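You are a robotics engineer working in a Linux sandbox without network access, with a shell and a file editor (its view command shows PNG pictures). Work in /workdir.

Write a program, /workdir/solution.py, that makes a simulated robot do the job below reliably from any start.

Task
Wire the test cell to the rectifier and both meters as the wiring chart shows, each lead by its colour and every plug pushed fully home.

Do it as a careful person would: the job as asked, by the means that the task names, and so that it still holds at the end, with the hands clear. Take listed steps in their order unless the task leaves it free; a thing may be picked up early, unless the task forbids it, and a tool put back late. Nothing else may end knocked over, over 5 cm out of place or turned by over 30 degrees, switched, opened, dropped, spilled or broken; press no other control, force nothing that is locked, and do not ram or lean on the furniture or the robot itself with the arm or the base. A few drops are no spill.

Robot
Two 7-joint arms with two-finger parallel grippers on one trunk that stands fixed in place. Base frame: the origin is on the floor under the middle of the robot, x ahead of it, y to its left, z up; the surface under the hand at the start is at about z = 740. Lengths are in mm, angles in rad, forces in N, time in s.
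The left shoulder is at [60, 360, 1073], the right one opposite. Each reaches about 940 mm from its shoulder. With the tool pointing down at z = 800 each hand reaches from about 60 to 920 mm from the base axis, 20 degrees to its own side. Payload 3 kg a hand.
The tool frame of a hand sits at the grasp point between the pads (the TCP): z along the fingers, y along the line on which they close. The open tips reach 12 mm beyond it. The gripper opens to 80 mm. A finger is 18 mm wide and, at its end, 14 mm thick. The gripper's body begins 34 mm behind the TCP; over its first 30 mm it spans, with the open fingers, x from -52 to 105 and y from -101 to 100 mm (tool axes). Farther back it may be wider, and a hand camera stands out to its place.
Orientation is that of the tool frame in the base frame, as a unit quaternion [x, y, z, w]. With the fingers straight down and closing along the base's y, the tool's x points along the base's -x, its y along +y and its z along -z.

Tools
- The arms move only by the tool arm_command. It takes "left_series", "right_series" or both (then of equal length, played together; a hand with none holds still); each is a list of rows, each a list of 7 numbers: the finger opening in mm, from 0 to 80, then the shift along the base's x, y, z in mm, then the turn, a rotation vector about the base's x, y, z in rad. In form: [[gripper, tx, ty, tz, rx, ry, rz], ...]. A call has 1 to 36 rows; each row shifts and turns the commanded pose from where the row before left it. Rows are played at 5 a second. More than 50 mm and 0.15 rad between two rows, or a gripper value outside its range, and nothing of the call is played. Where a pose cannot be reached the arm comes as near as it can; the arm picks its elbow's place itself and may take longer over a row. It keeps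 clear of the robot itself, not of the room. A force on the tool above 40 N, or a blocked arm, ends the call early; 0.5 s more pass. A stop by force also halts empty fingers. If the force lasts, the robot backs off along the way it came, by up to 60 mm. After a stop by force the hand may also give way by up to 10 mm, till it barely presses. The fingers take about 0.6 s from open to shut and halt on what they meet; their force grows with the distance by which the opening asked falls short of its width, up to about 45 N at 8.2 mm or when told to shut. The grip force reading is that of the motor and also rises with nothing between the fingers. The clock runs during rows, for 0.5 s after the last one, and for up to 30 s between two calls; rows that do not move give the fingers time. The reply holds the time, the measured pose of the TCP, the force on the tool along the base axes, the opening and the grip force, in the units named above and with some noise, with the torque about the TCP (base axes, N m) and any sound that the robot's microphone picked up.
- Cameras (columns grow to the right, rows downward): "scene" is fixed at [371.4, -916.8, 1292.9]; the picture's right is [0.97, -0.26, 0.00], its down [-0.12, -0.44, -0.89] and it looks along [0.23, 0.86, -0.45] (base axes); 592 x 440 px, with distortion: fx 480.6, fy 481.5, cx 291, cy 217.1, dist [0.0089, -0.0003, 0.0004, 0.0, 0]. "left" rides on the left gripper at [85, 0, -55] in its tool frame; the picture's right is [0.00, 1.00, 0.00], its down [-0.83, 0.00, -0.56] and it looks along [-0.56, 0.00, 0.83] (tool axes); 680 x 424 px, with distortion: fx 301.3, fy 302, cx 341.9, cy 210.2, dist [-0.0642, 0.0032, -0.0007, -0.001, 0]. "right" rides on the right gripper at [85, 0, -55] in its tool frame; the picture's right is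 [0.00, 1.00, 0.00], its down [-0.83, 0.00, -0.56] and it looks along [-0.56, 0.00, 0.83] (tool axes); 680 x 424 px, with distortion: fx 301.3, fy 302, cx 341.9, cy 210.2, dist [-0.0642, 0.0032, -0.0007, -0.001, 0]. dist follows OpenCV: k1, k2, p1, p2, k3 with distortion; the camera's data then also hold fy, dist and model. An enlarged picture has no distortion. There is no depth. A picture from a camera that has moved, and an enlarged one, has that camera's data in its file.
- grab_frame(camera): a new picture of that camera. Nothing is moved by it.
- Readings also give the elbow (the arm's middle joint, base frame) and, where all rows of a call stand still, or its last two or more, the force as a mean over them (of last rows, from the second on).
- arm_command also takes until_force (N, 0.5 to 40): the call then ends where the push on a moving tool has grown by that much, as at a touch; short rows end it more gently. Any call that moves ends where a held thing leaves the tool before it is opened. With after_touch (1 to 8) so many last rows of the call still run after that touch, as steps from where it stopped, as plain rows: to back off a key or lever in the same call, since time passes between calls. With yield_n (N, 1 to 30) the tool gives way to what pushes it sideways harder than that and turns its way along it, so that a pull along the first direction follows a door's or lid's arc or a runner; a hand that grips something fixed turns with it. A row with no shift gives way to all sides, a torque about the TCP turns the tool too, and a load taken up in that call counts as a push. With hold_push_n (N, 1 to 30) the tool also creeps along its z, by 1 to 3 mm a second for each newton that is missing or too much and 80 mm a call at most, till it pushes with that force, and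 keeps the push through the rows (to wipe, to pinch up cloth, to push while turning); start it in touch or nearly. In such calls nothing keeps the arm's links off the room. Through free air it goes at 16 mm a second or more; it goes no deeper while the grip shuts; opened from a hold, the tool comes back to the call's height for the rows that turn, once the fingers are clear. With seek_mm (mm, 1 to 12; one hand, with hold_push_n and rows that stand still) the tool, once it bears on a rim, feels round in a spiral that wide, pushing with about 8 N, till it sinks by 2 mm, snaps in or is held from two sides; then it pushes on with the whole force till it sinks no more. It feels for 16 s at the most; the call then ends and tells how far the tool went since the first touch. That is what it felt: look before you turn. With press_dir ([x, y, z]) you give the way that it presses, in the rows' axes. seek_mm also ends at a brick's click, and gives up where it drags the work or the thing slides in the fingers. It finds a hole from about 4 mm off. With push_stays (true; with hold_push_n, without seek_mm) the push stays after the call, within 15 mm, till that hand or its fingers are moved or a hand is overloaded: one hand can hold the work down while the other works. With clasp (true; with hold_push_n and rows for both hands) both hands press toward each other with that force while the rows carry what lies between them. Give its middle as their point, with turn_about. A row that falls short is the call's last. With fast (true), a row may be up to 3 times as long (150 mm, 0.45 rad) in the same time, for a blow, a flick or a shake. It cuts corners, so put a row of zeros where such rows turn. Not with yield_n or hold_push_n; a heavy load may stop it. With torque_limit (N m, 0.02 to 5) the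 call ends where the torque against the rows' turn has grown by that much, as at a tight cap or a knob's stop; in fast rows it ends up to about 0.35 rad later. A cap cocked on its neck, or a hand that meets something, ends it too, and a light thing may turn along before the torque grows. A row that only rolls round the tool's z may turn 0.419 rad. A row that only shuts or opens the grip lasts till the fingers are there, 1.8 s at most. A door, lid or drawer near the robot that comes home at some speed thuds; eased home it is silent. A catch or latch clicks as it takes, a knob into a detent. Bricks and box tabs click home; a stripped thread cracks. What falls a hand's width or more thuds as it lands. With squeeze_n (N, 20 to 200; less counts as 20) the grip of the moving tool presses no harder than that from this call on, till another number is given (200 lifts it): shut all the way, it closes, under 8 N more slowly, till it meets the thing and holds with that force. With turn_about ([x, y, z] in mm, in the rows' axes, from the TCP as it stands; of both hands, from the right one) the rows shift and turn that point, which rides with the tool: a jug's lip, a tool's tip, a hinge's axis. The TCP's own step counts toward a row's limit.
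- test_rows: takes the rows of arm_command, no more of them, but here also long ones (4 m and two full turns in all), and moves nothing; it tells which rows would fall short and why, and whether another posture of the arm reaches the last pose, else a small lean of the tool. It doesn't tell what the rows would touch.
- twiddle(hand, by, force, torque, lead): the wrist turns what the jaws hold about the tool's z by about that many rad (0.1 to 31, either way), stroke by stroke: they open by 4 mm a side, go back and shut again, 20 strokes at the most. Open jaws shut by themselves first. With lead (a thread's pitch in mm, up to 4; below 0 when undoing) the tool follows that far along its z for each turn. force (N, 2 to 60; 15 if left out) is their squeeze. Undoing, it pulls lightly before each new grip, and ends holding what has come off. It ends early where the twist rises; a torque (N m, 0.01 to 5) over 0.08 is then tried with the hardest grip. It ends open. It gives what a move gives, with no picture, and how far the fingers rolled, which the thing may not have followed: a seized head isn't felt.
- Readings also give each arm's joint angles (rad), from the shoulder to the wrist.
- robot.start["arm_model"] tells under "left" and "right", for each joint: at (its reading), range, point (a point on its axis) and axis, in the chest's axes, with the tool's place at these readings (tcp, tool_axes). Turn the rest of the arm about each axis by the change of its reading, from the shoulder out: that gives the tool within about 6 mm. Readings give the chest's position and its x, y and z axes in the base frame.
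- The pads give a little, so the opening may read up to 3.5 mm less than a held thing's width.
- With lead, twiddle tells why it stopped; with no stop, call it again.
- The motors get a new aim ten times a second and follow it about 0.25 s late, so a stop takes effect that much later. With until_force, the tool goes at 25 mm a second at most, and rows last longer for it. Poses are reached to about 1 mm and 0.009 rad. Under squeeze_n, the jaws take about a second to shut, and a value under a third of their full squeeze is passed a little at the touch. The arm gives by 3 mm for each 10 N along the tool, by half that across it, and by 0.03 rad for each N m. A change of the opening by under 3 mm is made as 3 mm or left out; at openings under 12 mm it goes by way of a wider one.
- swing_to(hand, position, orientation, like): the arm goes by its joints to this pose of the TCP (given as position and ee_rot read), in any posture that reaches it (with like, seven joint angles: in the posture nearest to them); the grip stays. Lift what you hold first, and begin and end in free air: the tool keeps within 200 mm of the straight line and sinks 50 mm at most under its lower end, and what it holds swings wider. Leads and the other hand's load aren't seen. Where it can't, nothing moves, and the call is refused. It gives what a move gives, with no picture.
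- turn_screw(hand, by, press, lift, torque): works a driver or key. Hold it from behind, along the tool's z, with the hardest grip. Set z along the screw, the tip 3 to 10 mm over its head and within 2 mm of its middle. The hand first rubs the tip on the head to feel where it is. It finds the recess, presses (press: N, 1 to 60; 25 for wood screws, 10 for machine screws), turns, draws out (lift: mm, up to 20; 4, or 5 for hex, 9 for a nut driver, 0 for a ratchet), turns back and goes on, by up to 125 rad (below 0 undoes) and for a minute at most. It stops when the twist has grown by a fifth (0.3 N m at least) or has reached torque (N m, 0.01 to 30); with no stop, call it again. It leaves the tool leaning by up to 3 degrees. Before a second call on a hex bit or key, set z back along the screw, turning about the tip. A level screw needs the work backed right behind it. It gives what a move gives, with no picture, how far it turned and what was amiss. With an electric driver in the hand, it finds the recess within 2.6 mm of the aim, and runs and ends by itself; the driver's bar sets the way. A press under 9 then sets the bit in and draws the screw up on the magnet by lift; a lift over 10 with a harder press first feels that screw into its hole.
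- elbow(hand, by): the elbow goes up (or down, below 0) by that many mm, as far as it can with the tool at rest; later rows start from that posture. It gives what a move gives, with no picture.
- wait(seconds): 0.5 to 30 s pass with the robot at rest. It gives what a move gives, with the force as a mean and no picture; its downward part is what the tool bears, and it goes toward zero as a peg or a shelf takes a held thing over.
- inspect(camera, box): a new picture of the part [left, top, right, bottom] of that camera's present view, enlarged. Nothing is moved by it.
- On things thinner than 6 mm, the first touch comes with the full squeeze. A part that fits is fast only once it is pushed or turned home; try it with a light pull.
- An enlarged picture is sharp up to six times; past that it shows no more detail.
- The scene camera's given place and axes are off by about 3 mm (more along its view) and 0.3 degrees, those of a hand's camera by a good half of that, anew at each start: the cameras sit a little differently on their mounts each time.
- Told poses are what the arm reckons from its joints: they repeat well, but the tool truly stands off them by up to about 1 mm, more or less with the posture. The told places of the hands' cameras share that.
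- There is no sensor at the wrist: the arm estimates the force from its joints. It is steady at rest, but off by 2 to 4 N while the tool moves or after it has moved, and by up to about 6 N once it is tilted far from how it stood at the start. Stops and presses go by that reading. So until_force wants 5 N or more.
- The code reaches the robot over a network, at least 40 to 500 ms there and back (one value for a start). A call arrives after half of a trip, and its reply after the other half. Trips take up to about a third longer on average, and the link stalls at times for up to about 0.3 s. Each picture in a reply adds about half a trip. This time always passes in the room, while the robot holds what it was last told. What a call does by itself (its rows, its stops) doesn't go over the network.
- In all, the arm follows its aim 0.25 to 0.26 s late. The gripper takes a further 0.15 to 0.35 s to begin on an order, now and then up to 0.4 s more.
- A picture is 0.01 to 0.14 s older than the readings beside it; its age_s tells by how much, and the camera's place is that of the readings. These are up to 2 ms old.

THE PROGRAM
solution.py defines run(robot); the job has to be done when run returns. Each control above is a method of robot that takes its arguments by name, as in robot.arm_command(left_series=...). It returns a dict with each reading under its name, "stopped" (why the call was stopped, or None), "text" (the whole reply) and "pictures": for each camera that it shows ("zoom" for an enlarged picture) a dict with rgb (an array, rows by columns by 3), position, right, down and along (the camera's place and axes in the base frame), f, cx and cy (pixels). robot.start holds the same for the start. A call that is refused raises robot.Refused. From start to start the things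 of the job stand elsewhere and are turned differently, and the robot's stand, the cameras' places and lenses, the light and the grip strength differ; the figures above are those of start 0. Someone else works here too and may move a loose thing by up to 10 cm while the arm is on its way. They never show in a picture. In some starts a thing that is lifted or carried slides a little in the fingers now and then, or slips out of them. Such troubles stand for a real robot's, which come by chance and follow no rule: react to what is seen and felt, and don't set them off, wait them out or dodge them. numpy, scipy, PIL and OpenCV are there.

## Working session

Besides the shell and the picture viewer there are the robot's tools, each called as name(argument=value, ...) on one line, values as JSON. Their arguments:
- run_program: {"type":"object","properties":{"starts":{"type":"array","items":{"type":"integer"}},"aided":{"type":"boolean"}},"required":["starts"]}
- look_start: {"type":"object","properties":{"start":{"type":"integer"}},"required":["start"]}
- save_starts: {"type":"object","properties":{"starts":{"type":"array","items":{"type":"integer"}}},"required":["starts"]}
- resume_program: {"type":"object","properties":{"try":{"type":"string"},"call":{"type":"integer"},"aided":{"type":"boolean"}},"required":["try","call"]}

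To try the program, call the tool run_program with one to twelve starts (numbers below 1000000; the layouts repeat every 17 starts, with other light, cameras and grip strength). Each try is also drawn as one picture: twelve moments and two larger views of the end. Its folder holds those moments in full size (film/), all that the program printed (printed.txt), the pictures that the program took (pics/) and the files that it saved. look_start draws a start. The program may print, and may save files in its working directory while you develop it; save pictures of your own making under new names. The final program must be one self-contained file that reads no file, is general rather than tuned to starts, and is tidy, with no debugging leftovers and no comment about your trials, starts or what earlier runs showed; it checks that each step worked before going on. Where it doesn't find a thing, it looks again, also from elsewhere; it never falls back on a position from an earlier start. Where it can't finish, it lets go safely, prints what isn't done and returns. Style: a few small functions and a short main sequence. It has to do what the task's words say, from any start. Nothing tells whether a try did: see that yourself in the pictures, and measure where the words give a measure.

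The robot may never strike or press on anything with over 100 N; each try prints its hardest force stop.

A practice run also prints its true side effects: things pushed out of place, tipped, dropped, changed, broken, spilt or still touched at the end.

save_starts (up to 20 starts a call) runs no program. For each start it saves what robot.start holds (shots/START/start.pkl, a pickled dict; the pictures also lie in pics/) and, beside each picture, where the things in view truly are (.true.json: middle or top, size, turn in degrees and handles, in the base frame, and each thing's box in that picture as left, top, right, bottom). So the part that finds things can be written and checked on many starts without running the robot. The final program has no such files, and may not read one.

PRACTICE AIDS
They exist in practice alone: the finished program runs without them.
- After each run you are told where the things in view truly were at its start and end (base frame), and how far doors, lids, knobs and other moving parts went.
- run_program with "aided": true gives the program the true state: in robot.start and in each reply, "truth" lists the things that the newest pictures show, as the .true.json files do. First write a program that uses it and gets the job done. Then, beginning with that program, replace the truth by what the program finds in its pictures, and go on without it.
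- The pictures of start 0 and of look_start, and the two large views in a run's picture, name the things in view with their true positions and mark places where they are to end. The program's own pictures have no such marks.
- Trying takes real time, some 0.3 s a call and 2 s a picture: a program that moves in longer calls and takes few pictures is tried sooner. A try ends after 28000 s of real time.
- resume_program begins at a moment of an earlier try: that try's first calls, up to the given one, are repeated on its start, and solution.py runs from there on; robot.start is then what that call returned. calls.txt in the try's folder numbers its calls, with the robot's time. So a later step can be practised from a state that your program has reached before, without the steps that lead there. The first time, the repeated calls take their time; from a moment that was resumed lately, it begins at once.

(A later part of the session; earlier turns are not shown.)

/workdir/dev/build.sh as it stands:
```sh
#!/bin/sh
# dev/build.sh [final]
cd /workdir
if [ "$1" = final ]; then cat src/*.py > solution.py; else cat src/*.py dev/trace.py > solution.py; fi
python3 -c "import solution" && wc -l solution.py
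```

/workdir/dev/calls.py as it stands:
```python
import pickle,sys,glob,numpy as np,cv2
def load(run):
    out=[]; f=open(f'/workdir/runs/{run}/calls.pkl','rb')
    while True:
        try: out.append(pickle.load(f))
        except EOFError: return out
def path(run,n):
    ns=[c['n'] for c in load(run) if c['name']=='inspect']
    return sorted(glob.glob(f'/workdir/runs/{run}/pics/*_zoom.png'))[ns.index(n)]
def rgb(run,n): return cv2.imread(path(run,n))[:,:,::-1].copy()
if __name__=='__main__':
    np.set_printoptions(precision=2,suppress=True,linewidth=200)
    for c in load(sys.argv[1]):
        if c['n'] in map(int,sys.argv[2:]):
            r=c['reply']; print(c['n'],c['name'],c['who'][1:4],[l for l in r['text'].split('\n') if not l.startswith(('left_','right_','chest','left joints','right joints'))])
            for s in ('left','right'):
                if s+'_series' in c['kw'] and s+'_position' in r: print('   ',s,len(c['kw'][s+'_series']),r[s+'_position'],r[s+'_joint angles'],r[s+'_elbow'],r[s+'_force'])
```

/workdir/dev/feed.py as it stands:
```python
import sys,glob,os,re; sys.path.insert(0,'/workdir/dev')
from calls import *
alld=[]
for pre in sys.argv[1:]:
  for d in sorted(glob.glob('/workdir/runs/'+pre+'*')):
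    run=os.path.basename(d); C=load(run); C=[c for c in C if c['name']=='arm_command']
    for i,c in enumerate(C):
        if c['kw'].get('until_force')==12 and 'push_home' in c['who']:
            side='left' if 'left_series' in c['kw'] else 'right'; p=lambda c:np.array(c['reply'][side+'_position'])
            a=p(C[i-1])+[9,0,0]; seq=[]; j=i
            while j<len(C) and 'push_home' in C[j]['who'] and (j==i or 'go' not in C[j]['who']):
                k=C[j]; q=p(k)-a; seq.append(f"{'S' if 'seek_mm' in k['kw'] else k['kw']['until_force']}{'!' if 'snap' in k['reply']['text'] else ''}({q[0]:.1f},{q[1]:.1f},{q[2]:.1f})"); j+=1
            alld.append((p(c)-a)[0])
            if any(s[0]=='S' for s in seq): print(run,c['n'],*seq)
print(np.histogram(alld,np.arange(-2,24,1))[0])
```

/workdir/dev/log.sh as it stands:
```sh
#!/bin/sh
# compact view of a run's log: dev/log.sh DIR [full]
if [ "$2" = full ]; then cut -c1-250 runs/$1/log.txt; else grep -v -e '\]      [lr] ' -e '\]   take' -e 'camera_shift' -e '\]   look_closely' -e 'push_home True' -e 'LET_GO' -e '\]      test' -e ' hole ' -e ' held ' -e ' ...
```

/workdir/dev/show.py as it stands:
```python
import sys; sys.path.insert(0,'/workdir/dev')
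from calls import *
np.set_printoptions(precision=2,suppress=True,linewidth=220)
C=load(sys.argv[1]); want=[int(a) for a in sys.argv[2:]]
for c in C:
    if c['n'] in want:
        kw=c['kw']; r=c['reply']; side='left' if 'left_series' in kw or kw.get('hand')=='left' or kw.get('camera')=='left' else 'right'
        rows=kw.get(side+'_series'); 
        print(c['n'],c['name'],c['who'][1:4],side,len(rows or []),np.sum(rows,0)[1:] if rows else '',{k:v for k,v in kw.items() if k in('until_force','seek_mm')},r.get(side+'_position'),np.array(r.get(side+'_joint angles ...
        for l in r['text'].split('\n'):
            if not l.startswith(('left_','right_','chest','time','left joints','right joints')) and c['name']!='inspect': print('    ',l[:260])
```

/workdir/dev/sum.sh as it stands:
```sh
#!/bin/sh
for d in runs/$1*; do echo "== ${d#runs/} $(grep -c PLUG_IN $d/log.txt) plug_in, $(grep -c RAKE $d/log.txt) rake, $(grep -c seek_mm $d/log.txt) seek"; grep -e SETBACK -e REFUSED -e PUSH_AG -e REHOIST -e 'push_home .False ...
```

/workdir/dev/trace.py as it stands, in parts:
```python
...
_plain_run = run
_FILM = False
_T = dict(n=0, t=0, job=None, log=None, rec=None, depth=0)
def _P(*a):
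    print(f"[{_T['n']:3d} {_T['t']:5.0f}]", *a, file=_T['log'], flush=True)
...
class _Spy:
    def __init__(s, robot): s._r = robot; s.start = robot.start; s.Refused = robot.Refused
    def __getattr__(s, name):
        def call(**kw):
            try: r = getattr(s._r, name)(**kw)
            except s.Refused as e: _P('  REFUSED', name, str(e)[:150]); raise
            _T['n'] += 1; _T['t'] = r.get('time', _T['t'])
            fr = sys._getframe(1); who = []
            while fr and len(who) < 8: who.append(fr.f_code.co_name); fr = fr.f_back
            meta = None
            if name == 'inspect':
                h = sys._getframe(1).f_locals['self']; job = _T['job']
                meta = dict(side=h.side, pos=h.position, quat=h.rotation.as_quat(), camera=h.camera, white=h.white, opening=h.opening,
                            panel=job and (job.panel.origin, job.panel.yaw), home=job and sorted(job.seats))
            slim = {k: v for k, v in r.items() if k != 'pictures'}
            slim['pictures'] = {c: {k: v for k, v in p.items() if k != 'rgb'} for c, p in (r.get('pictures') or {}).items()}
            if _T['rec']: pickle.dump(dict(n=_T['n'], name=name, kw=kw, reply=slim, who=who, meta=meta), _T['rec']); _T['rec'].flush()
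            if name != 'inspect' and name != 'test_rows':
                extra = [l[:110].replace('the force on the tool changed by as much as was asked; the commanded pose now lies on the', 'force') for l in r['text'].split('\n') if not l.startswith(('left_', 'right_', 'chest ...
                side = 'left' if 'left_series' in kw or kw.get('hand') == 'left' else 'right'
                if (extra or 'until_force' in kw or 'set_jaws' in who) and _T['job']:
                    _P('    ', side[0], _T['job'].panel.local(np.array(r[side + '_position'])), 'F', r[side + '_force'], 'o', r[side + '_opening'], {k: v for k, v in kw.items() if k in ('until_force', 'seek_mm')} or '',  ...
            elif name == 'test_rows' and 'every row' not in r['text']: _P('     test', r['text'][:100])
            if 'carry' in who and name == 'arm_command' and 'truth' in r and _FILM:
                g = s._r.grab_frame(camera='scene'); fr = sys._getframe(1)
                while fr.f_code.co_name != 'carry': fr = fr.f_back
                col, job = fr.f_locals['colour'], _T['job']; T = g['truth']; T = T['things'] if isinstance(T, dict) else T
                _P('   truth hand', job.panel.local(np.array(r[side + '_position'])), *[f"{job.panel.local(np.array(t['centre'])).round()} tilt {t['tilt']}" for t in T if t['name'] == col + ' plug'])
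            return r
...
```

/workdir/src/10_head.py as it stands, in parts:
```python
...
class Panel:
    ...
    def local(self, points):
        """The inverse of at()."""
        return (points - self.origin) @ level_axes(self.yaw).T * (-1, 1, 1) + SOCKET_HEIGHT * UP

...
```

```bash
cd /workdir; sh dev/sum.sh 013 8; python3 dev/feed.py 013; sh dev/log.sh 013_start51 | grep -v -e wiring_order | cut -c1-190 | head -40
```

```text
== 013_start1006 10 plug_in, 0 rake, 2 seek
== 013_start1129 10 plug_in, 0 rake, 0 seek
== 013_start1250 10 plug_in, 5 rake, 0 seek
[ 50    90] REHOIST R 2 1
== 013_start1372 10 plug_in, 1 rake, 1 seek
[ 39    68]   REFUSED swing_to it found no way there; nothing moved
== 013_start171 10 plug_in, 1 rake, 3 seek
[253   506]   REFUSED swing_to it found no way there; nothing moved
[272   535] REHOIST L 9 4
== 013_start293 10 plug_in, 0 rake, 1 seek
== 013_start413 10 plug_in, 5 rake, 3 seek
== 013_start51 12 plug_in, 4 rake, 1 seek
[ 27    54]   SETBACK in plug_in a move ended early
[250   480]   SETBACK in plug_in there is no room for the hand
== 013_start538 10 plug_in, 0 rake, 2 seek
[148   288]   REFUSED swing_to it found no way there; nothing moved
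== 013_start659 10 plug_in, 0 rake, 3 seek
[130   271]   REFUSED swing_to it found no way there; nothing moved
== 013_start779 10 plug_in, 1 rake, 0 seek
== 013_start899 10 plug_in, 0 rake, 0 seek
[ 25    60]   REFUSED swing_to it found no way there; nothing moved
[130   289]   REFUSED swing_to it found no way there; nothing moved
[  8     4] survey red(74,330,-96) red(36,651,79) ora(154,242,-93) ora(138,586,87) yel(192,294,104) yel(93,-97,-75) blu(34,219,95) blu(3,-102,-82) bla(96,731,92) bla(91,189,-90) home
[ 11    13] panel Panel(origin=array([ 739. , -338.1,  787.9]), yaw=np.float64(-0.002838041979640081))
[ 16    20] survey red(75,329,-97) red(37,650,80) ora(139,585,88) ora(154,241,-93) yel(192,292,104) yel(92,-97,-75) blu(33,219,95) blu(1,-102,-81) bla(98,730,92) bla(91,188,-89) home
[ 17    20] PLUG_IN L red(75,329,-97) grip(-43,j58,h4.5,c3.0) 7
[ 27    54]   SETBACK in plug_in a move ended early
[ 31    59] survey red(154,552,-75) red(230,519,-38) ora(153,241,-92) ora(139,585,87) yel(192,293,104) yel(91,-97,-74) blu(33,219,96) blu(1,-101,-82) bla(97,730,90) bla(90,188,-87) home
[ 32    59] PLUG_IN R ora(153,241,-92) grip(-92,j22,h4.5,c1.0) 6
[ 60   127] survey red(156,551,-78) red(230,519,-38) ora(239,226,-89) yel(193,292,105) yel(92,-98,-74) blu(34,218,95) blu(2,-103,-82) bla(98,728,93) bla(91,187,-86)
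[ 61   127] PLUG_IN R ora(239,226,-89) grip(-74,j32,h2.0,c0.7) 5
[ 85   170] survey red(155,551,-77) red(230,519,-38) yel(92,-98,-75) yel(192,292,104) blu(33,219,95) blu(2,-102,-81) bla(97,730,91) bla(90,188,-86)
[ 86   170] PLUG_IN L red(230,519,-38) grip(-38,j22,h2.0,c0.0) 7
[111   224] survey red(218,616,78) yel(193,293,105) yel(91,-97,-75) blu(33,220,95) blu(2,-102,-82) bla(97,730,92) bla(91,189,-87)
[112   224] PLUG_IN L red(218,616,78) grip(63,j32,h4.5,c0.9) 8
[136   267] survey yel(192,292,105) yel(92,-96,-75) blu(33,220,96) blu(2,-101,-83) bla(98,729,92) bla(91,189,-87)
[138   267] PLUG_IN L bla(91,189,-87) grip(-57,j42,h2.0,c0.9) 4
[169   353] survey yel(92,-97,-74) yel(192,291,106) blu(34,220,95) blu(2,-102,-81) bla(222,582,53)
[170   353] PLUG_IN L bla(222,582,53) grip(53,j22,h2.0,c0.1) 9
[194   392] survey yel(162,327,102) yel(99,-70,-78) blu(34,221,96) blu(2,-100,-81)
[195   392] RAKE R blu(2,-100,-81) -0.00 45
[207   412] survey yel(161,325,102) yel(98,-72,-78) blu(33,221,93) blu(19,-101,-87)
[208   412] RAKE R blu(19,-101,-87) -0.00 45
[220   434] survey yel(161,325,102) yel(98,-73,-78) blu(33,220,95) blu(68,-99,-106)
[221   434] RAKE R blu(68,-99,-106) 0.43 60
[233   454] survey yel(161,326,101) yel(125,-72,-101) blu(35,205,81) blu(124,-104,-111)
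[234   454] RAKE R blu(35,205,81) -0.00 45
[246   474] survey yel(161,326,102) yel(125,-73,-99) blu(84,210,96) blu(123,-105,-111)
[247   474] PLUG_IN R blu(84,210,96) grip(54,j50,h2.0,c2.2) 2
[250   480]   SETBACK in plug_in there is no room for the hand
[255   488] survey yel(161,326,101) yel(126,-72,-100) blu(84,210,96) blu(124,-104,-111)
[256   488] PLUG_IN R blu(84,210,96) grip(54,j50,h2.0,c3.7) 2
[282   546] survey yel(161,328,102) yel(128,-73,-93) blu(246,-27,-105)
[283   546] PLUG_IN R blu(246,-27,-105) grip(-90,j32,h4.5,c1.2) 1
[307   593] survey yel(162,328,102) yel(129,-72,-92)
[308   593] PLUG_IN R yel(129,-72,-92) grip(-62,j42,h2.0,c1.0) 3
[334   656] survey yel(233,-22,-69)
[335   656] PLUG_IN R yel(233,-22,-69) grip(-69,j22,h4.5,c0.5) 0
[359   697] survey
[359   697] END [(0, -1), (1, -1), (2, -1), (3, -1), (4, 0), (5, 0), (6, -1), (7, -1), (8, 0), (9, -1)]Traceback (most recent call last):
  File "/workdir/dev/feed.py", line 12, in <module>
    k=C[j]; q=p(k)-a; seq.append(f"{'S' if 'seek_mm' in k['kw'] else k['kw']['until_force']}{'!' if 'snap' in k['reply']['text'] else ''}({q[0]:.1f},{q[1]:.1f},{q[2]:.1f})"); j+=1
                                                                     ~~~~~~~^^^^^^^^^^^^^^^
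KeyError: 'until_force'
```

View /workdir/runs/013_start51/film.png

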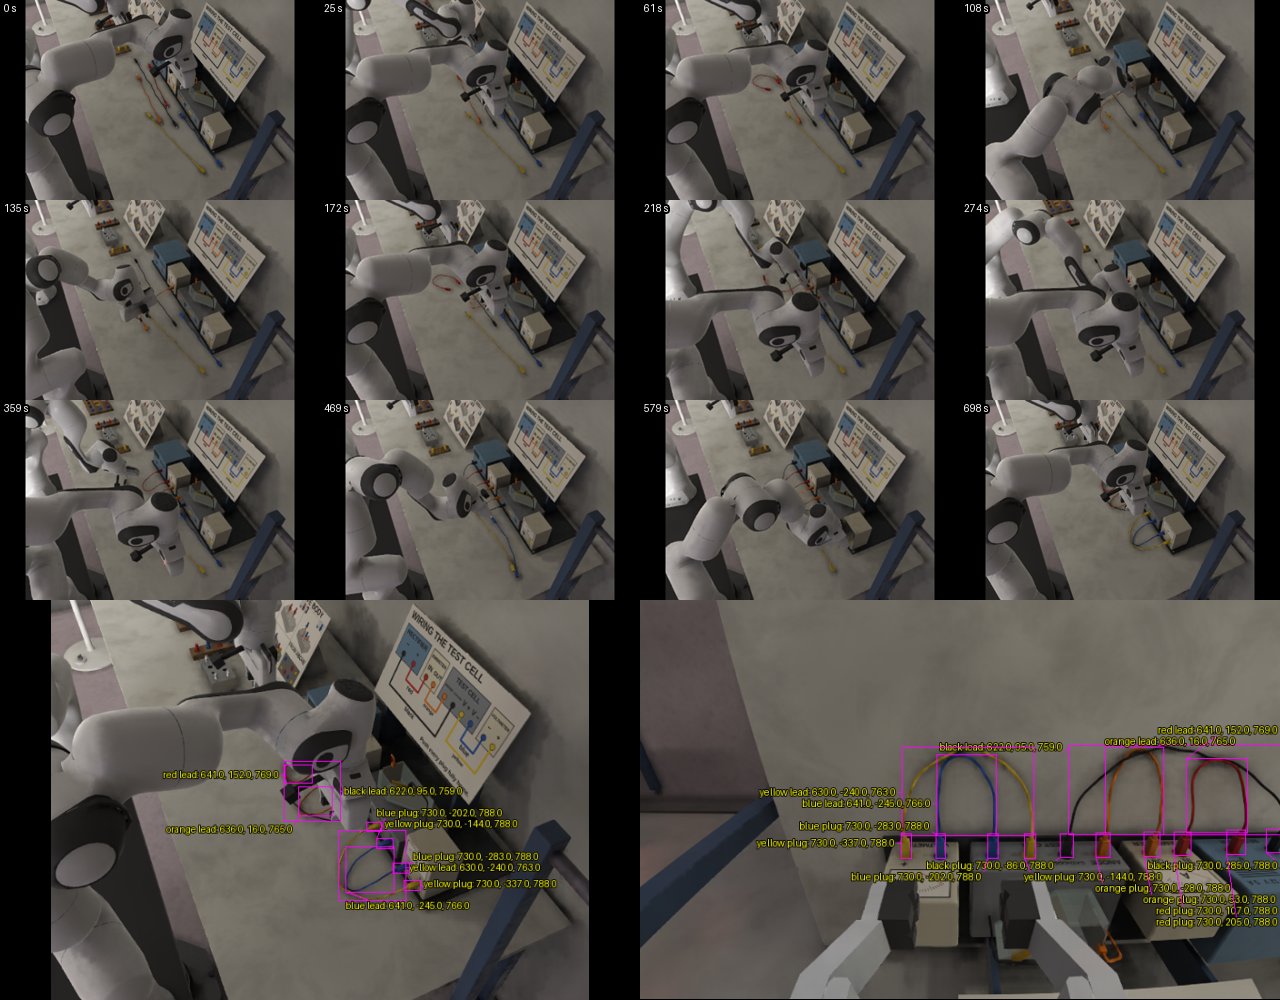

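```bash
cd /workdir && python3 dev/show.py 013_start51 24 25 26 27 28 29 | cut -c1-300; sh dev/log.sh 013_start1250 | grep -v -e wiring_order | cut -c1-190 | head -30; grep -l 'slipped\|left the tool\|isn.t where' runs/*/log.txt | tr '\n' ' '
```

```text
24 arm_command ['draw', 'carry', 'insert'] left 9 [-52.07   0.15 360.74   0.     0.     0.  ] {'until_force': 12} [610.7, -5.4, 1120.0] [ 0.21  0.1   0.37  1.99  0.09  0.58 -0.24] [0.4, -0.6, -1.4] 11.8
25 arm_command ['go', 'carry', 'insert'] left 11 [-18.06 250.4   -0.06   0.    -0.     0.75] {} [592.7, 245.6, 1120.0] [-0.01 -0.25  0.23  2.38 -0.1   0.53  0.3 ] [0.0, -0.1, -0.4] 11.8
26 arm_command ['go', 'carry', 'insert'] left 3 [ -0.06  -0.6  -70.06  -0.     0.    -0.  ] {} [593.0, 245.0, 1049.6] [-0.05 -0.15  0.26  2.47 -0.2   0.34  0.38] [0.3, 0.4, 0.8] 11.8
27 arm_command ['go', 'carry', 'insert'] left 11 [  -0.75 -138.68 -222.66   -0.      0.     -0.  ] {} [592.7, 182.4, 949.4] [-0.05  0.13  0.3   2.4  -0.85  0.21  1.05] [0.4, 0.7, 0.7] 0.0
     heard: thud
     stopped in row 6 (left hand): the held thing left the tool; the commanded pose is now the measured one
28 swing_to ['overlook', 'survey', 'g'] left 0  {} [541.0, 198.5, 1079.9] [ 0.3  -0.05  0.01  2.08  0.04  1.24  0.29] [0.5, 0.2, 0.2] 0.0
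29 swing_to ['overlook', 'survey', 'g'] right 0  {} [539.0, -250.8, 1079.9] [ 0.27 -0.09 -0.06  2.13  0.02  1.24  0.21] [-0.6, 0.4, 0.5] 0.0
[  8     4] survey red(58,359,-93) red(46,681,89) ora(158,161,-96) ora(119,501,84) yel(274,-31,-105) yel(181,361,76) blu(99,402,98) blu(52,81,-83) bla(114,686,74) bla(238,160,-99) home
[ 11    13] panel Panel(origin=array([ 688.5, -337.4,  788.5]), yaw=np.float64(-0.0023758096420568257))
[ 16    19] survey red(59,359,-93) red(47,681,87) ora(120,501,85) ora(159,161,-96) yel(273,-30,-105) yel(182,361,76) blu(52,82,-82) blu(99,402,99) bla(116,686,75) bla(238,161,-101) home
[ 17    19] PLUG_IN R blu(99,402,99) grip(69,j42,h4.5,c1.5) 2
[ 49    90] survey red(58,358,-92) red(47,680,87) ora(120,501,84) ora(159,160,-96) yel(182,360,77) yel(274,-32,-104) blu(256,-20,-112) bla(115,686,75) bla(238,160,-100)
[ 50    90] REHOIST R 2 1
[ 76   148] survey red(59,359,-92) red(47,681,87) ora(120,501,83) ora(159,162,-95) yel(271,-25,-116) yel(180,359,86) blu(209,237,78) bla(116,686,75) bla(203,162,-73)
[ 77   148] PLUG_IN R blu(209,237,78) grip(63,j32,h4.5,c2.0) 2
[101   190] survey red(58,359,-93) red(46,681,87) ora(119,501,84) ora(159,162,-96) yel(179,358,86) yel(271,-25,-116) bla(115,686,74) bla(199,163,-74)
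[102   190] PLUG_IN R yel(179,358,86) grip(86,j22,h4.5,c0.8) 3
[131   258] survey red(59,359,-93) red(47,681,87) ora(120,501,83) ora(159,161,-96) yel(234,-3,-76) bla(116,686,76) bla(211,160,-85)
[132   258] PLUG_IN R yel(234,-3,-76) grip(-61,j32,h4.5,c0.7) 0
[157   303] survey red(59,358,-93) red(47,680,88) ora(120,497,83) ora(149,155,-93) bla(210,152,-87) bla(116,682,73)
[158   303] PLUG_IN L ora(120,497,83) grip(68,j32,h4.5,c0.7) 5
[188   366] survey red(59,360,-93) red(48,681,88) ora(245,472,91) bla(209,153,-86) bla(116,683,74)
[189   366] PLUG_IN L ora(245,472,91) grip(76,j32,h4.5,c0.9) 6
[213   408] survey red(47,681,87) red(60,360,-93) bla(116,683,74) bla(209,153,-89)
[214   408] RAKE L red(47,681,87) -0.44 30
[226   427] survey red(82,683,100) red(58,364,-92) bla(208,154,-87) bla(116,683,73)
[227   427] RAKE L red(82,683,100) -0.00 80
[239   445] survey red(164,670,113) red(59,367,-81) bla(181,688,99) bla(208,153,-86)
[240   445] RAKE L red(164,670,113) -0.00 60
[252   465] survey red(188,667,112) red(63,373,-72) bla(205,686,106) bla(210,154,-87)
[253   465] RAKE L red(188,667,112) -0.00 60
[265   485] survey red(251,660,121) red(74,394,-58) bla(270,670,118) bla(210,154,-87)
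[266   485] RAKE L red(251,660,121) 0.43 45
[278   506] survey red(294,633,132) red(76,399,-52) bla(319,645,133) bla(209,153,-87)
[279   506] PLUG_IN L red(294,633,132) grip(132,j22,h4.5,c2.5) 8
[309   576] survey red(239,371,-103) bla(323,642,141) bla(209,154,-86)
[310   576] PLUG_IN L red(239,371,-103) grip(-88,j32,h4.5,c1.1) 7
runs/007_start1/log.txt runs/009_start5/log.txt runs/013_start51/log.txt 
```

```bash
cd /workdir && python3 - <<'E'
def sub(path, old, new):
    s=open(path).read(); assert s.count(old)==1,(path,old,s.count(old)); open(path,'w').write(s.replace(old,new))
sub('dev/trace.py','''        def call(**kw):
            try: r = getattr(s._r, name)(**kw)
''','''        def call(**kw):
            fr = sys._getframe(1); up = []
            while fr and len(up) < 4: up.append(fr.f_code.co_name); fr = fr.f_back
            key = [k for k in kw if k.endswith('_series')]
            drop = name == 'arm_command' and ('carry' in up or 'take_aim' in up) and _T.setdefault('drops', 0) < _DROPS and s.rng.random() < 0.1
            if drop: kw[key[0]] = kw[key[0]][:s.rng.integers(1, len(kw[key[0]]) + 1)]
            try:
                r = getattr(s._r, name)(**kw)
                if drop:
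                    _T['drops'] += 1; _P('  DROP at', _T['job'].panel.local(np.array(r[key[0][:-7] + '_position'])))
                    s._r.arm_command(**{key[0]: [[30, 0, 0, 0, 0, 0, 0]]}); r = dict(s._r.arm_command(**{key[0]: [[0, 0, 0, 0, 0, 0, 0]]}), stopped='dropped')
''')
sub('dev/trace.py',"s.Refused = robot.Refused\n","s.Refused = robot.Refused; s.rng = np.random.default_rng(int(robot.start['pictures']['scene']['rgb'].sum()))\n")
sub('dev/trace.py',"_FILM = False\n","_FILM = False\n_DROPS = 4\n")
sub('dev/sum.sh',"-e REFUSED","-e DROP")
sub('dev/feed.py',"k['kw']['until_force']","k['kw'].get('until_force','j')")
E
sh dev/build.sh; python3 dev/feed.py 013 | cut -c1-200;  python3 -c "
print([17*k+l for k,l in zip(range(103,300,7),(2,6,8,10,16,0,5,9))])"
```

```text
1114 solution.py
013_start1006 32 12(10.9,-0.9,0.4) S(15.9,-1.2,2.0) 24!(20.4,-1.3,2.2) j(21.2,-1.0,1.2) j(21.2,-1.0,1.3) 30(21.6,-1.3,1.7)
013_start1006 197 12(10.2,-0.4,-0.5) S(11.2,-0.9,2.4) 24!(17.1,-0.5,1.5) j(17.4,-0.7,2.0) j(17.3,-0.9,1.9) 30(17.6,-0.4,1.5)
013_start1372 278 12(5.4,0.4,0.0) S(15.6,0.2,4.3) 24!(17.7,0.6,4.5) j(18.8,0.4,4.2) j(18.8,0.2,4.2) 30(18.9,0.6,3.9)
013_start171 32 12(10.5,0.0,-0.5) S!(17.4,-0.3,2.3) j(17.4,-0.4,2.3) j(17.4,-0.5,2.2) 24(17.9,0.1,2.3)
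013_start171 85 12(5.1,-0.8,-0.3) S!(16.0,-1.0,2.7) j(16.1,-0.9,2.8) j(16.0,-1.3,1.7) 24(16.0,-1.0,1.8)
013_start171 203 12(7.2,0.0,0.5) S(15.2,1.3,4.2) 24!(19.1,0.9,4.5) j(19.3,1.1,3.9) j(19.3,1.2,4.0) 30(19.5,0.9,4.1)
013_start293 112 12(9.7,0.0,0.3) S(11.5,1.2,2.7) 24(21.8,1.2,5.5) 30!(26.7,0.9,5.0) j(26.4,1.0,6.0) j(26.6,0.7,4.9) 32(26.7,0.7,4.7)
013_start413 61 12(6.9,-0.4,-0.4) S!(18.7,0.1,2.8) j(18.7,0.1,2.9) j(18.7,0.0,2.8) 24(18.9,0.4,2.6)
013_start413 257 12(3.2,-0.1,-0.1) S!(20.8,0.4,2.4) j(20.8,0.5,2.6) j(20.9,0.5,1.7) 24(21.4,0.3,1.4)
013_start413 362 12(10.4,0.0,-0.1) S(15.9,0.0,2.2) 24(16.9,0.1,2.1) 30!(21.0,-0.1,2.2) j(21.9,0.6,1.1) j(21.9,0.3,1.2) 32(22.2,0.2,1.8)
013_start51 153 12(4.9,1.0,-0.9) S(9.1,2.9,2.5) 24(9.9,2.2,2.6) 30(12.1,2.2,3.4) j(10.9,2.7,1.9) j(10.9,2.8,2.1) 32!(19.6,1.8,2.9) j(19.8,2.5,1.8) j(19.7,2.2,2.0) 34(19.9,1.7,2.2)
013_start538 141 12(8.6,-0.9,0.7) S!(19.5,-0.9,2.9) j(19.5,-0.9,2.9) j(19.4,-1.0,2.9) 24(19.5,-1.0,3.0)
013_start538 196 12(10.3,0.8,-0.7) S(12.8,1.2,2.4) 24(13.0,1.4,2.6) 30!(18.0,1.2,2.0) j(18.3,1.0,2.4) j(18.2,0.9,2.3) 32(18.5,1.4,2.3)
013_start659 57 12(9.4,1.0,-0.8) S(11.1,-0.1,0.9) 24!(16.3,0.3,0.9) j(17.0,1.3,3.1) j(16.8,0.8,2.9) 30(17.0,0.3,2.6)
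013_start659 191 12(10.5,0.8,-0.7) S!(17.2,0.8,0.9) j(17.2,0.8,0.9) j(17.2,0.7,0.9) 24(17.3,1.2,1.1)
013_start659 216 12(11.1,0.3,-0.7) S!(17.5,0.3,1.4) j(17.5,0.3,1.5) j(17.6,0.2,0.5) 24(17.6,0.1,0.5)
[ 0  0  0  0  0  1  1  2  1  1  1  2  6  8  5 11 21 23 14  9  4  4  5  3
  0]
[1753, 1876, 1997, 2118, 2243, 2346, 2470, 2593]
```

run_program(starts=[1753,1876,1997,2118,2243,2346,2470,2593])

```text
start 1753: the program ran to its end; ended at 742 s after 377 calls; force stops 0; side effects: none; picture: runs/014_start1753/film.png
truly, at the start (base frame, mm): black lead middle [493.0, 51.0, 743.0]; black plug middle [541.0, 324.0, 746.0], turned 83.0 degrees; black plug middle [446.0, -222.0, 746.0], turned 91.0 degrees; yellow lead middle [512.0, -77.0, 743.0]; yellow plug middle [533.0, 129.0, 746.0], turned 84.0 degrees; yellow plug middle [490.0, -283.0, 746.0], turned 151.0 degrees; orange lead middle [597.0, 37.0, 743.0]; orange plug middle [621.0, 212.0, 746.0], turned 13.0 degrees; orange plug middle [573.0, -138.0, 746.0], turned 151.0 degrees; blue lead middle [659.0, -96.0, 743.0]; blue plug middle [699.0, 66.0, 746.0], turned 157.0 degrees; blue plug middle [619.0, -258.0, 746.0], turned 135.0 degrees; red lead middle [673.0, 130.0, 743.0]; red plug middle [689.0, 296.0, 746.0], turned -85.0 degrees; red plug middle [658.0, -37.0, 746.0], turned -166.0 degrees
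truly, at the end (base frame, mm): black lead middle [623.0, 101.0, 760.0]; black plug middle [730.0, 285.0, 788.0], turned -77.0 degrees; black plug middle [730.0, -86.0, 788.0], turned -90.0 degrees; yellow lead middle [630.0, -240.0, 762.0]; yellow plug middle [730.0, -337.0, 788.0], turned -2.0 degrees; yellow plug middle [730.0, -144.0, 788.0], turned 133.0 degrees; orange lead middle [639.0, 20.0, 765.0]; orange plug middle [730.0, 53.0, 788.0], turned 90.0 degrees; orange plug middle [730.0, -28.0, 788.0], turned 113.0 degrees; blue lead middle [641.0, -250.0, 769.0]; blue plug middle [730.0, -283.0, 788.0], turned 90.0 degrees; blue plug middle [730.0, -202.0, 788.0], turned 90.0 degrees; red lead middle [642.0, 158.0, 769.0]; red plug middle [730.0, 205.0, 788.0], turned 172.0 degrees; red plug middle [729.0, 107.0, 788.0], turned 71.0 degrees
Trying anew: a move ended early.
Trying anew: a move ended early.
Trying anew: a move ended early.
Trying anew: a move ended early.
All ten plugs are home.

start 1876: the program ran to its end; ended at 672 s after 349 calls; force stops 0; side effects: none; picture: runs/014_start1876/film.png
truly, at the start (base frame, mm): black lead middle [515.0, 92.0, 743.0]; black plug middle [564.0, 365.0, 746.0], turned 82.0 degrees; black plug middle [465.0, -180.0, 746.0], turned 93.0 degrees; yellow lead middle [556.0, -116.0, 743.0]; yellow plug middle [579.0, 90.0, 746.0], turned 84.0 degrees; yellow plug middle [532.0, -322.0, 746.0], turned 151.0 degrees; orange lead middle [543.0, 55.0, 743.0]; orange plug middle [557.0, 232.0, 746.0], turned 16.0 degrees; orange plug middle [529.0, -121.0, 746.0], turned 154.0 degrees; blue lead middle [589.0, -239.0, 743.0]; blue plug middle [590.0, -72.0, 746.0], turned 171.0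 degrees; blue plug middle [589.0, -406.0, 746.0], turned 148.0 degrees; red lead middle [620.0, 93.0, 743.0]; red plug middle [614.0, 259.0, 746.0], turned -78.0 degrees; red plug middle [626.0, -74.0, 746.0], turned -159.0 degrees
truly, at the end (base frame, mm): black lead middle [573.0, 101.0, 759.0]; black plug middle [680.0, 285.0, 788.0], turned 72.0 degrees; black plug middle [680.0, -86.0, 788.0], turned 132.0 degrees; yellow lead middle [580.0, -239.0, 763.0]; yellow plug middle [680.0, -144.0, 788.0], turned 40.0 degrees; yellow plug middle [680.0, -337.0, 788.0], turned 123.0 degrees; orange lead middle [587.0, 12.0, 764.0]; orange plug middle [680.0, 53.0, 788.0], turned -78.0 degrees; orange plug middle [680.0, -28.0, 788.0], turned 111.0 degrees; blue lead middle [591.0, -244.0, 766.0]; blue plug middle [680.0, -202.0, 788.0], turned -78.0 degrees; blue plug middle [680.0, -283.0, 788.0], turned 111.0 degrees; red lead middle [594.0, 155.0, 765.0]; red plug middle [680.0, 107.0, 788.0], turned 78.0 degrees; red plug middle [680.0, 205.0, 788.0], turned 98.0 degrees
Trying anew: something caught.
Trying anew: something caught.
Trying anew: a move ended early.
Trying anew: a move ended early.
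All ten plugs are home.

start 1997: the program ran to its end; ended at 699 s after 356 calls; force stops 0; side effects: none; picture: runs/014_start1997/film.png
truly, at the start (base frame, mm): black lead middle [559.0, 110.0, 743.0]; black plug middle [538.0, 386.0, 746.0], turned 94.0 degrees; black plug middle [591.0, -165.0, 746.0], turned 104.0 degrees; yellow lead middle [561.0, -54.0, 743.0]; yellow plug middle [547.0, 153.0, 746.0], turned 86.0 degrees; yellow plug middle [577.0, -260.0, 746.0], turned 114.0 degrees; orange lead middle [645.0, -37.0, 743.0]; orange plug middle [645.0, 140.0, 746.0], turned 70.0 degrees; orange plug middle [647.0, -214.0, 746.0], turned 114.0 degrees; blue lead middle [667.0, -194.0, 743.0]; blue plug middle [704.0, -31.0, 746.0], turned 157.0 degrees; blue plug middle [630.0, -357.0, 746.0], turned 131.0 degrees; red lead middle [675.0, 104.0, 743.0]; red plug middle [695.0, 270.0, 746.0], turned 89.0 degrees; red plug middle [655.0, -62.0, 746.0], turned 102.0 degrees; masking cap middle [624.0, 530.0, 768.0], turned -90.0 degrees
truly, at the end (base frame, mm): black lead middle [622.0, 90.0, 762.0]; black plug middle [730.0, 285.0, 788.0], turned -90.0 degrees; black plug middle [730.0, -86.0, 788.0], turned -90.0 degrees; yellow lead middle [630.0, -240.0, 763.0]; yellow plug middle [730.0, -144.0, 788.0], turned -74.0 degrees; yellow plug middle [730.0, -337.0, 788.0], turned -157.0 degrees; orange lead middle [637.0, 12.0, 765.0]; orange plug middle [730.0, 53.0, 788.0], turned 78.0 degrees; orange plug middle [730.0, -28.0, 788.0], turned -152.0 degrees; blue lead middle [641.0, -244.0, 767.0]; blue plug middle [730.0, -283.0, 788.0], turned -82.0 degrees; blue plug middle [730.0, -202.0, 788.0], turned -169.0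 degrees; red lead middle [642.0, 155.0, 766.0]; red plug middle [730.0, 205.0, 788.0], turned 77.0 degrees; red plug middle [730.0, 107.0, 788.0], turned -132.0 degrees
Trying anew: a move ended early.
Trying anew: something caught.
Trying anew: something caught.
Trying anew: a move ended early.
All ten plugs are home.

start 2118: the program ran to its end; ended at 700 s after 361 calls; force stops 2, the hardest at 40 N; side effects: none; picture: runs/014_start2118/film.png
truly, at the start (base frame, mm): black lead middle [430.0, -13.0, 743.0]; black plug middle [452.0, 263.0, 746.0], turned 88.0 degrees; black plug middle [408.0, -289.0, 746.0], turned 96.0 degrees; yellow lead middle [658.0, 4.0, 743.0]; yellow plug middle [660.0, 210.0, 746.0], turned 82.0 degrees; yellow plug middle [682.0, -201.0, 746.0], turned 103.0 degrees; orange lead middle [609.0, 136.0, 743.0]; orange plug middle [629.0, 312.0, 746.0], turned -12.0 degrees; orange plug middle [592.0, -40.0, 746.0], turned 169.0 degrees; blue lead middle [620.0, -121.0, 743.0]; blue plug middle [622.0, 46.0, 746.0], turned 170.0 degrees; blue plug middle [617.0, -288.0, 746.0], turned 149.0 degrees; red lead middle [694.0, 175.0, 743.0]; red plug middle [683.0, 342.0, 746.0], turned -76.0 degrees; red plug middle [706.0, 8.0, 746.0], turned -157.0 degrees; masking cap middle [536.0, 580.0, 768.0], turned -90.0 degrees
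truly, at the end (base frame, mm): black lead middle [622.0, 150.0, 759.0]; black plug middle [730.0, 335.0, 788.0], turned 62.0 degrees; black plug middle [730.0, -36.0, 788.0], turned 96.0 degrees; yellow lead middle [630.0, -190.0, 762.0]; yellow plug middle [730.0, -94.0, 788.0], turned -51.0 degrees; yellow plug middle [730.0, -287.0, 788.0], turned 162.0 degrees; orange lead middle [637.0, 62.0, 765.0]; orange plug middle [730.0, 103.0, 788.0], turned 85.0 degrees; orange plug middle [730.0, 22.0, 788.0], turned -110.0 degrees; blue lead middle [641.0, -200.0, 768.0]; blue plug middle [730.0, -233.0, 788.0], turned 90.0 degrees; blue plug middle [730.0, -152.0, 788.0], turned 90.0 degrees; red lead middle [642.0, 197.0, 767.0]; red plug middle [730.0, 255.0, 788.0], turned -74.0 degrees; red plug middle [730.0, 157.0, 788.0], turned -100.0 degrees
Trying anew: a move ended early.
Trying anew: a move ended early.
Trying anew: something caught.
Trying anew: something caught.
All ten plugs are home.

start 2243: the program ran to its end; ended at 682 s after 374 calls; force stops 0; side effects: none; picture: runs/014_start2243/film.png
truly, at the start (base frame, mm): black lead middle [505.0, -28.0, 743.0]; black plug middle [508.0, 249.0, 746.0], turned 92.0 degrees; black plug middle [501.0, -305.0, 746.0], turned 100.0 degrees; yellow lead middle [599.0, 14.0, 743.0]; yellow plug middle [642.0, 216.0, 749.0], turned 166.0 degrees; yellow plug middle [557.0, -189.0, 746.0], turned -6.0 degrees; orange lead middle [552.0, 169.0, 743.0]; orange plug middle [534.0, 345.0, 746.0], turned 26.0 degrees; orange plug middle [570.0, -7.0, 746.0], turned 164.0 degrees; blue lead middle [636.0, -22.0, 743.0]; blue plug middle [680.0, 139.0, 746.0], turned 93.0 degrees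; blue plug middle [608.0, -186.0, 746.0], turned 93.0 degrees; red lead middle [629.0, 175.0, 744.0]; red plug middle [653.0, 340.0, 746.0], turned -69.0 degrees; red plug middle [610.0, 9.0, 746.0], turned -110.0 degrees
truly, at the end (base frame, mm): black lead middle [623.0, 141.0, 761.0]; black plug middle [730.0, 335.0, 788.0], turned -31.0 degrees; black plug middle [730.0, -36.0, 788.0], turned -90.0 degrees; yellow lead middle [632.0, -197.0, 764.0]; yellow plug middle [730.0, -287.0, 788.0], turned -90.0 degrees; yellow plug middle [730.0, -94.0, 788.0], turned -90.0 degrees; orange lead middle [636.0, 65.0, 765.0]; orange plug middle [730.0, 22.0, 788.0], turned 56.0 degrees; orange plug middle [730.0, 103.0, 788.0], turned 165.0 degrees; blue lead middle [641.0, -194.0, 766.0]; blue plug middle [730.0, -152.0, 788.0], turned 48.0 degrees; blue plug middle [730.0, -233.0, 788.0], turned 97.0 degrees; red lead middle [643.0, 205.0, 765.0]; red plug middle [730.0, 255.0, 788.0], turned 61.0 degrees; red plug middle [730.0, 157.0, 788.0], turned -123.0 degrees
Trying anew: a move ended early.
Trying anew: a move ended early.
Trying anew: a move ended early.
All ten plugs are home.

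start 2346: the program ran to its end; ended at 725 s after 357 calls; force stops 0; side effects: none; picture: runs/014_start2346/film.png
truly, at the start (base frame, mm): black lead middle [646.0, 122.0, 743.0]; black plug middle [644.0, 399.0, 746.0], turned 93.0 degrees; black plug middle [650.0, -155.0, 746.0], turned 91.0 degrees; yellow lead middle [598.0, -240.0, 743.0]; yellow plug middle [546.0, -39.0, 746.0], turned 105.0 degrees; yellow plug middle [649.0, -440.0, 746.0], turned 172.0 degrees; orange lead middle [594.0, 76.0, 743.0]; orange plug middle [602.0, 253.0, 746.0], turned 18.0 degrees; orange plug middle [586.0, -101.0, 746.0], turned 156.0 degrees; blue lead middle [723.0, -279.0, 743.0]; blue plug middle [707.0, -113.0, 746.0], turned 115.0 degrees; blue plug middle [739.0, -445.0, 746.0], turned 67.0 degrees; red lead middle [682.0, 153.0, 743.0]; red plug middle [705.0, 319.0, 746.0], turned 79.0 degrees; red plug middle [667.0, -13.0, 746.0], turned 118.0 degrees
truly, at the end (base frame, mm): black lead middle [622.0, 96.0, 759.0]; black plug middle [730.0, 285.0, 788.0], turned 3.0 degrees; black plug middle [730.0, -86.0, 788.0], turned -110.0 degrees; yellow lead middle [630.0, -241.0, 763.0]; yellow plug middle [730.0, -337.0, 788.0], turned 63.0 degrees; yellow plug middle [730.0, -144.0, 788.0], turned 98.0 degrees; orange lead middle [637.0, 12.0, 765.0]; orange plug middle [730.0, 53.0, 788.0], turned 79.0 degrees; orange plug middle [730.0, -28.0, 788.0], turned 102.0 degrees; blue lead middle [642.0, -245.0, 766.0]; blue plug middle [730.0, -283.0, 788.0], turned -21.0 degrees; blue plug middle [730.0, -202.0, 788.0], turned 110.0 degrees; red lead middle [642.0, 151.0, 767.0]; red plug middle [730.0, 107.0, 788.0], turned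 90.0 degrees; red plug middle [730.0, 205.0, 788.0], turned 90.0 degrees
Trying anew: a move ended early.
Trying anew: a move ended early.
All ten plugs are home.

start 2470: the program ran to its end; ended at 648 s after 354 calls; force stops 0; side effects: none; picture: runs/014_start2470/film.png
truly, at the start (base frame, mm): black lead middle [642.0, -56.0, 743.0]; black plug middle [604.0, 205.0, 746.0], turned 0.0 degrees; black plug middle [728.0, -307.0, 746.0], turned 27.0 degrees; yellow lead middle [592.0, -157.0, 743.0]; yellow plug middle [578.0, 49.0, 746.0], turned 160.0 degrees; yellow plug middle [609.0, -364.0, 746.0], turned 101.0 degrees; orange lead middle [687.0, 107.0, 743.0]; orange plug middle [647.0, 280.0, 746.0], turned 64.0 degrees; orange plug middle [724.0, -66.0, 746.0], turned 122.0 degrees; blue lead middle [649.0, -86.0, 744.0]; blue plug middle [680.0, 78.0, 746.0], turned 107.0 degrees; blue plug middle [641.0, -252.0, 746.0], turned -22.0 degrees; red lead middle [747.0, 233.0, 743.0]; red plug middle [739.0, 399.0, 746.0], turned -77.0 degrees; red plug middle [755.0, 66.0, 746.0], turned -158.0 degrees; masking cap middle [586.0, 580.0, 768.0], turned -90.0 degrees
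truly, at the end (base frame, mm): black lead middle [671.0, 141.0, 762.0]; black plug middle [780.0, 335.0, 788.0], turned -89.0 degrees; black plug middle [780.0, -36.0, 788.0], turned -111.0 degrees; yellow lead middle [680.0, -195.0, 763.0]; yellow plug middle [780.0, -94.0, 788.0], turned 87.0 degrees; yellow plug middle [780.0, -287.0, 788.0], turned -116.0 degrees; orange lead middle [687.0, 61.0, 764.0]; orange plug middle [780.0, 103.0, 788.0], turned 77.0 degrees; orange plug middle [780.0, 22.0, 788.0], turned 103.0 degrees; blue lead middle [691.0, -194.0, 767.0]; blue plug middle [780.0, -233.0, 788.0], turned -47.0 degrees; blue plug middle [780.0, -152.0, 788.0], turned 151.0 degrees; red lead middle [694.0, 202.0, 764.0]; red plug middle [780.0, 255.0, 788.0], turned -50.0 degrees; red plug middle [780.0, 157.0, 788.0], turned 90.0 degrees
Trying anew: a move ended early.
Trying anew: a move ended early.
Trying anew: a move ended early.
All ten plugs are home.

start 2593: the program ran to its end; ended at 972 s after 427 calls; force stops 0; side effects: none; picture: runs/014_start2593/film.png
truly, at the start (base frame, mm): black lead middle [514.0, 87.0, 743.0]; black plug middle [576.0, 357.0, 746.0], turned 84.0 degrees; black plug middle [449.0, -182.0, 746.0], turned 78.0 degrees; yellow lead middle [467.0, -173.0, 743.0]; yellow plug middle [511.0, 29.0, 746.0], turned 60.0 degrees; yellow plug middle [414.0, -373.0, 746.0], turned 85.0 degrees; orange lead middle [551.0, -6.0, 743.0]; orange plug middle [571.0, 170.0, 746.0], turned 14.0 degrees; orange plug middle [531.0, -182.0, 746.0], turned 152.0 degrees; blue lead middle [615.0, -96.0, 743.0]; blue plug middle [591.0, 69.0, 746.0], turned 179.0 degrees; blue plug middle [639.0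, -262.0, 746.0], turned 157.0 degrees; red lead middle [638.0, 184.0, 743.0]; red plug middle [645.0, 351.0, 746.0], turned -82.0 degrees; red plug middle [632.0, 17.0, 746.0], turned -163.0 degrees
truly, at the end (base frame, mm): black lead middle [573.0, 100.0, 758.0]; black plug middle [680.0, 285.0, 788.0], turned 50.0 degrees; black plug middle [680.0, -86.0, 788.0], turned -102.0 degrees; yellow lead middle [580.0, -238.0, 762.0]; yellow plug middle [680.0, -144.0, 788.0], turned 61.0 degrees; yellow plug middle [680.0, -337.0, 788.0], turned -155.0 degrees; orange lead middle [595.0, -1.0, 764.0]; orange plug middle [680.0, -28.0, 788.0], turned -90.0 degrees; orange plug middle [680.0, 53.0, 788.0], turned -90.0 degrees; blue lead middle [592.0, -245.0, 766.0]; blue plug middle [680.0, -283.0, 788.0], turned 37.0 degrees; blue plug middle [680.0, -202.0, 788.0], turned 53.0 degrees; red lead middle [591.0, 155.0, 767.0]; red plug middle [680.0, 205.0, 788.0], turned 72.0 degrees; red plug middle [680.0, 107.0, 788.0], turned -101.0 degrees
Trying anew: a move ended early.
Trying anew: a move ended early.
Trying anew: the plug sits too deep in the fingers.
Trying anew: a move ended early.
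Trying anew: something caught.
All ten plugs are home.
```

```bash
cd /workdir; grep -c DROP runs/014*/log.txt | tr '\n' ' '; echo; grep -H -e 'passed its limit' -e REHOIST -e PUSH_AG -e 'too deep' -e 'push_home .False' runs/014*/log.txt | cut -c10-190; grep -n -A24 'PLUG_IN.* 7$' runs/014_start1753/log.txt | cut -c1-175 | tail -28
```

```text
runs/014_start1753/log.txt:4 runs/014_start1876/log.txt:4 runs/014_start1997/log.txt:4 runs/014_start2118/log.txt:4 runs/014_start2243/log.txt:3 runs/014_start2346/log.txt:2 runs/014_start2470/log.txt:3 runs/014_start2593/log.txt:4 
start2118/log.txt:[198   398]      l [ 26.  444.3  59. ] F [-4.9, 0.6, 2.1] o 12.2 {'until_force': 30} stopped in row 8 (left hand): the force on the tool passed its limit at 40 N (
start2118/log.txt:[226   446]      l [ 28.8 542.8  61.6] F [-4.2, 0.4, 4.8] o 11.9 {'until_force': 32} stopped in row 10 (left hand): the force on the tool passed its limit at 40 N 
start2243/log.txt:[194   390]   push_home [False 16.43]
start2593/log.txt:[ 47    97] REHOIST R 2 1
start2593/log.txt:[279   645]   SETBACK in plug_in the plug sits too deep in the fingers
start2593/log.txt:[288   659] REHOIST L 5 6
45-[ 69   162] LET_GO
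46-[ 74   167] survey red(228,614,57°,0.89) red(92,441,14°,0.81) ora(217,232,24°,0.92) ora(149,160,70°,0.91) yel(249,58,-95°,0.91) yel(207,461,83°,0.85) blu(172,-17,-59°,0.85)
47-[ 74   167]   wiring_order [red orange black blue yellow]
48:[ 75   167] PLUG_IN L red(92,441,14°,0.81) grip(14°,j22,h2.0,c0.0) 7
49-[ 78   173]   look_closely red(92,443,11°,0.86)
50-[ 80   176]      l [103.3 439.4  16.1] F [-0.8, 1.4, 0.6] o 22.0 {'until_force': 7}
51-[ 81   177]      l [103.3 439.6  15.9] F [-0.8, 1.5, 0.6] o 12.2 
52-[ 82   192]      l [130.3 439.7 380.8] F [0.6, -0.3, -1.8] o 12.2 {'until_force': 12}
53-[ 87   199]   hole [0.  0.8 0.5]
54-[ 87   199]   held [5.9 0.6 2.8] pitch 4
55-[ 90   203]      l [ 43.2 444.3  57.2] F [-1.2, -0.2, -1.5] o 12.2 {'until_force': 12} stopped in row 7 (left hand): the force on the tool changed by as much as was asked; 
56-[ 91   212]      l [ 38.3 444.8  61.7] F [-2.0, 0.3, -1.1] o 12.2 {'seek_mm': 5} the left tool went since the first touch: [4.9, 0.9, 4.1] stopped in row 2 (left hand): it 
57-[ 92   214]      l [ 38.3 444.8  61.7] F [-1.5, 0.1, -1.8] o 12.2 {'until_force': 24} stopped in row 5 (left hand): the force on the tool changed by as much as was asked; t
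58-[ 93   216]      l [ 38.3 444.8  61.7] F [-4.0, 1.0, -1.5] o 12.2 {'until_force': 30} stopped in row 8 (left hand): the force on the tool changed by as much as was asked; t
59-[ 94   218]      l [ 38.2 444.8  61.7] F [-0.6, -0.2, -1.2] o 20.2 
60-[ 95   219]      l [ 38.2 444.9  61.7] F [-0.8, 0.3, -1.3] o 11.8 
61-[ 96   223]      l [ 26.6 444.9  62.8] F [-5.6, 2.4, 0.7] o 11.8 {'until_force': 32} stopped in row 16 (left hand): the force on the tool changed by as much as was asked; t
62-[ 97   225]      l [ 26.6 444.9  62.8] F [-1.6, 0.3, -1.1] o 19.8 
63-[ 98   226]      l [ 26.6 444.8  62.9] F [-1.4, -0.1, -1.1] o 11.8 
64-[ 99   228]      l [ 26.  445.1  62.8] F [-4.0, 0.6, 0.5] o 11.8 {'until_force': 34} stopped in row 8 (left hand): the force on the tool changed by as much as was asked; th
65-[100   230]      l [ 26.  445.2  62.8] F [-1.3, -0.5, -1.3] o 19.8 
66-[101   232]      l [ 26.  445.1  62.8] F [-1.2, -1.0, -1.1] o 12.0 
67-[102   234]      l [ 24.3 445.1  62.6] F [-4.3, 2.8, 0.7] o 11.8 {'until_force': 34} heard: snap stopped in row 8 (left hand): the force on the tool changed by as much as w
68-[102   234]   push_home [True 23.88]
69-[103   235]      l [ 24.6 445.1  61.6] F [-2.6, -0.4, -0.4] o 29.8 
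70-[109   242] survey red(310,551,145°,0.89) ora(217,234,24°,0.93) ora(149,159,70°,0.90) yel(207,463,83°,0.91) yel(248,58,-93°,0.90) blu(173,-17,-58°,0.86) blu(239,-83,-22°,0.
71-[109   242]   wiring_order [red orange black blue yellow]
72-[110   242] PLUG_IN L red(310,551,145°,0.89) grip(130°,j32,h4.5,c1.7) 8
```

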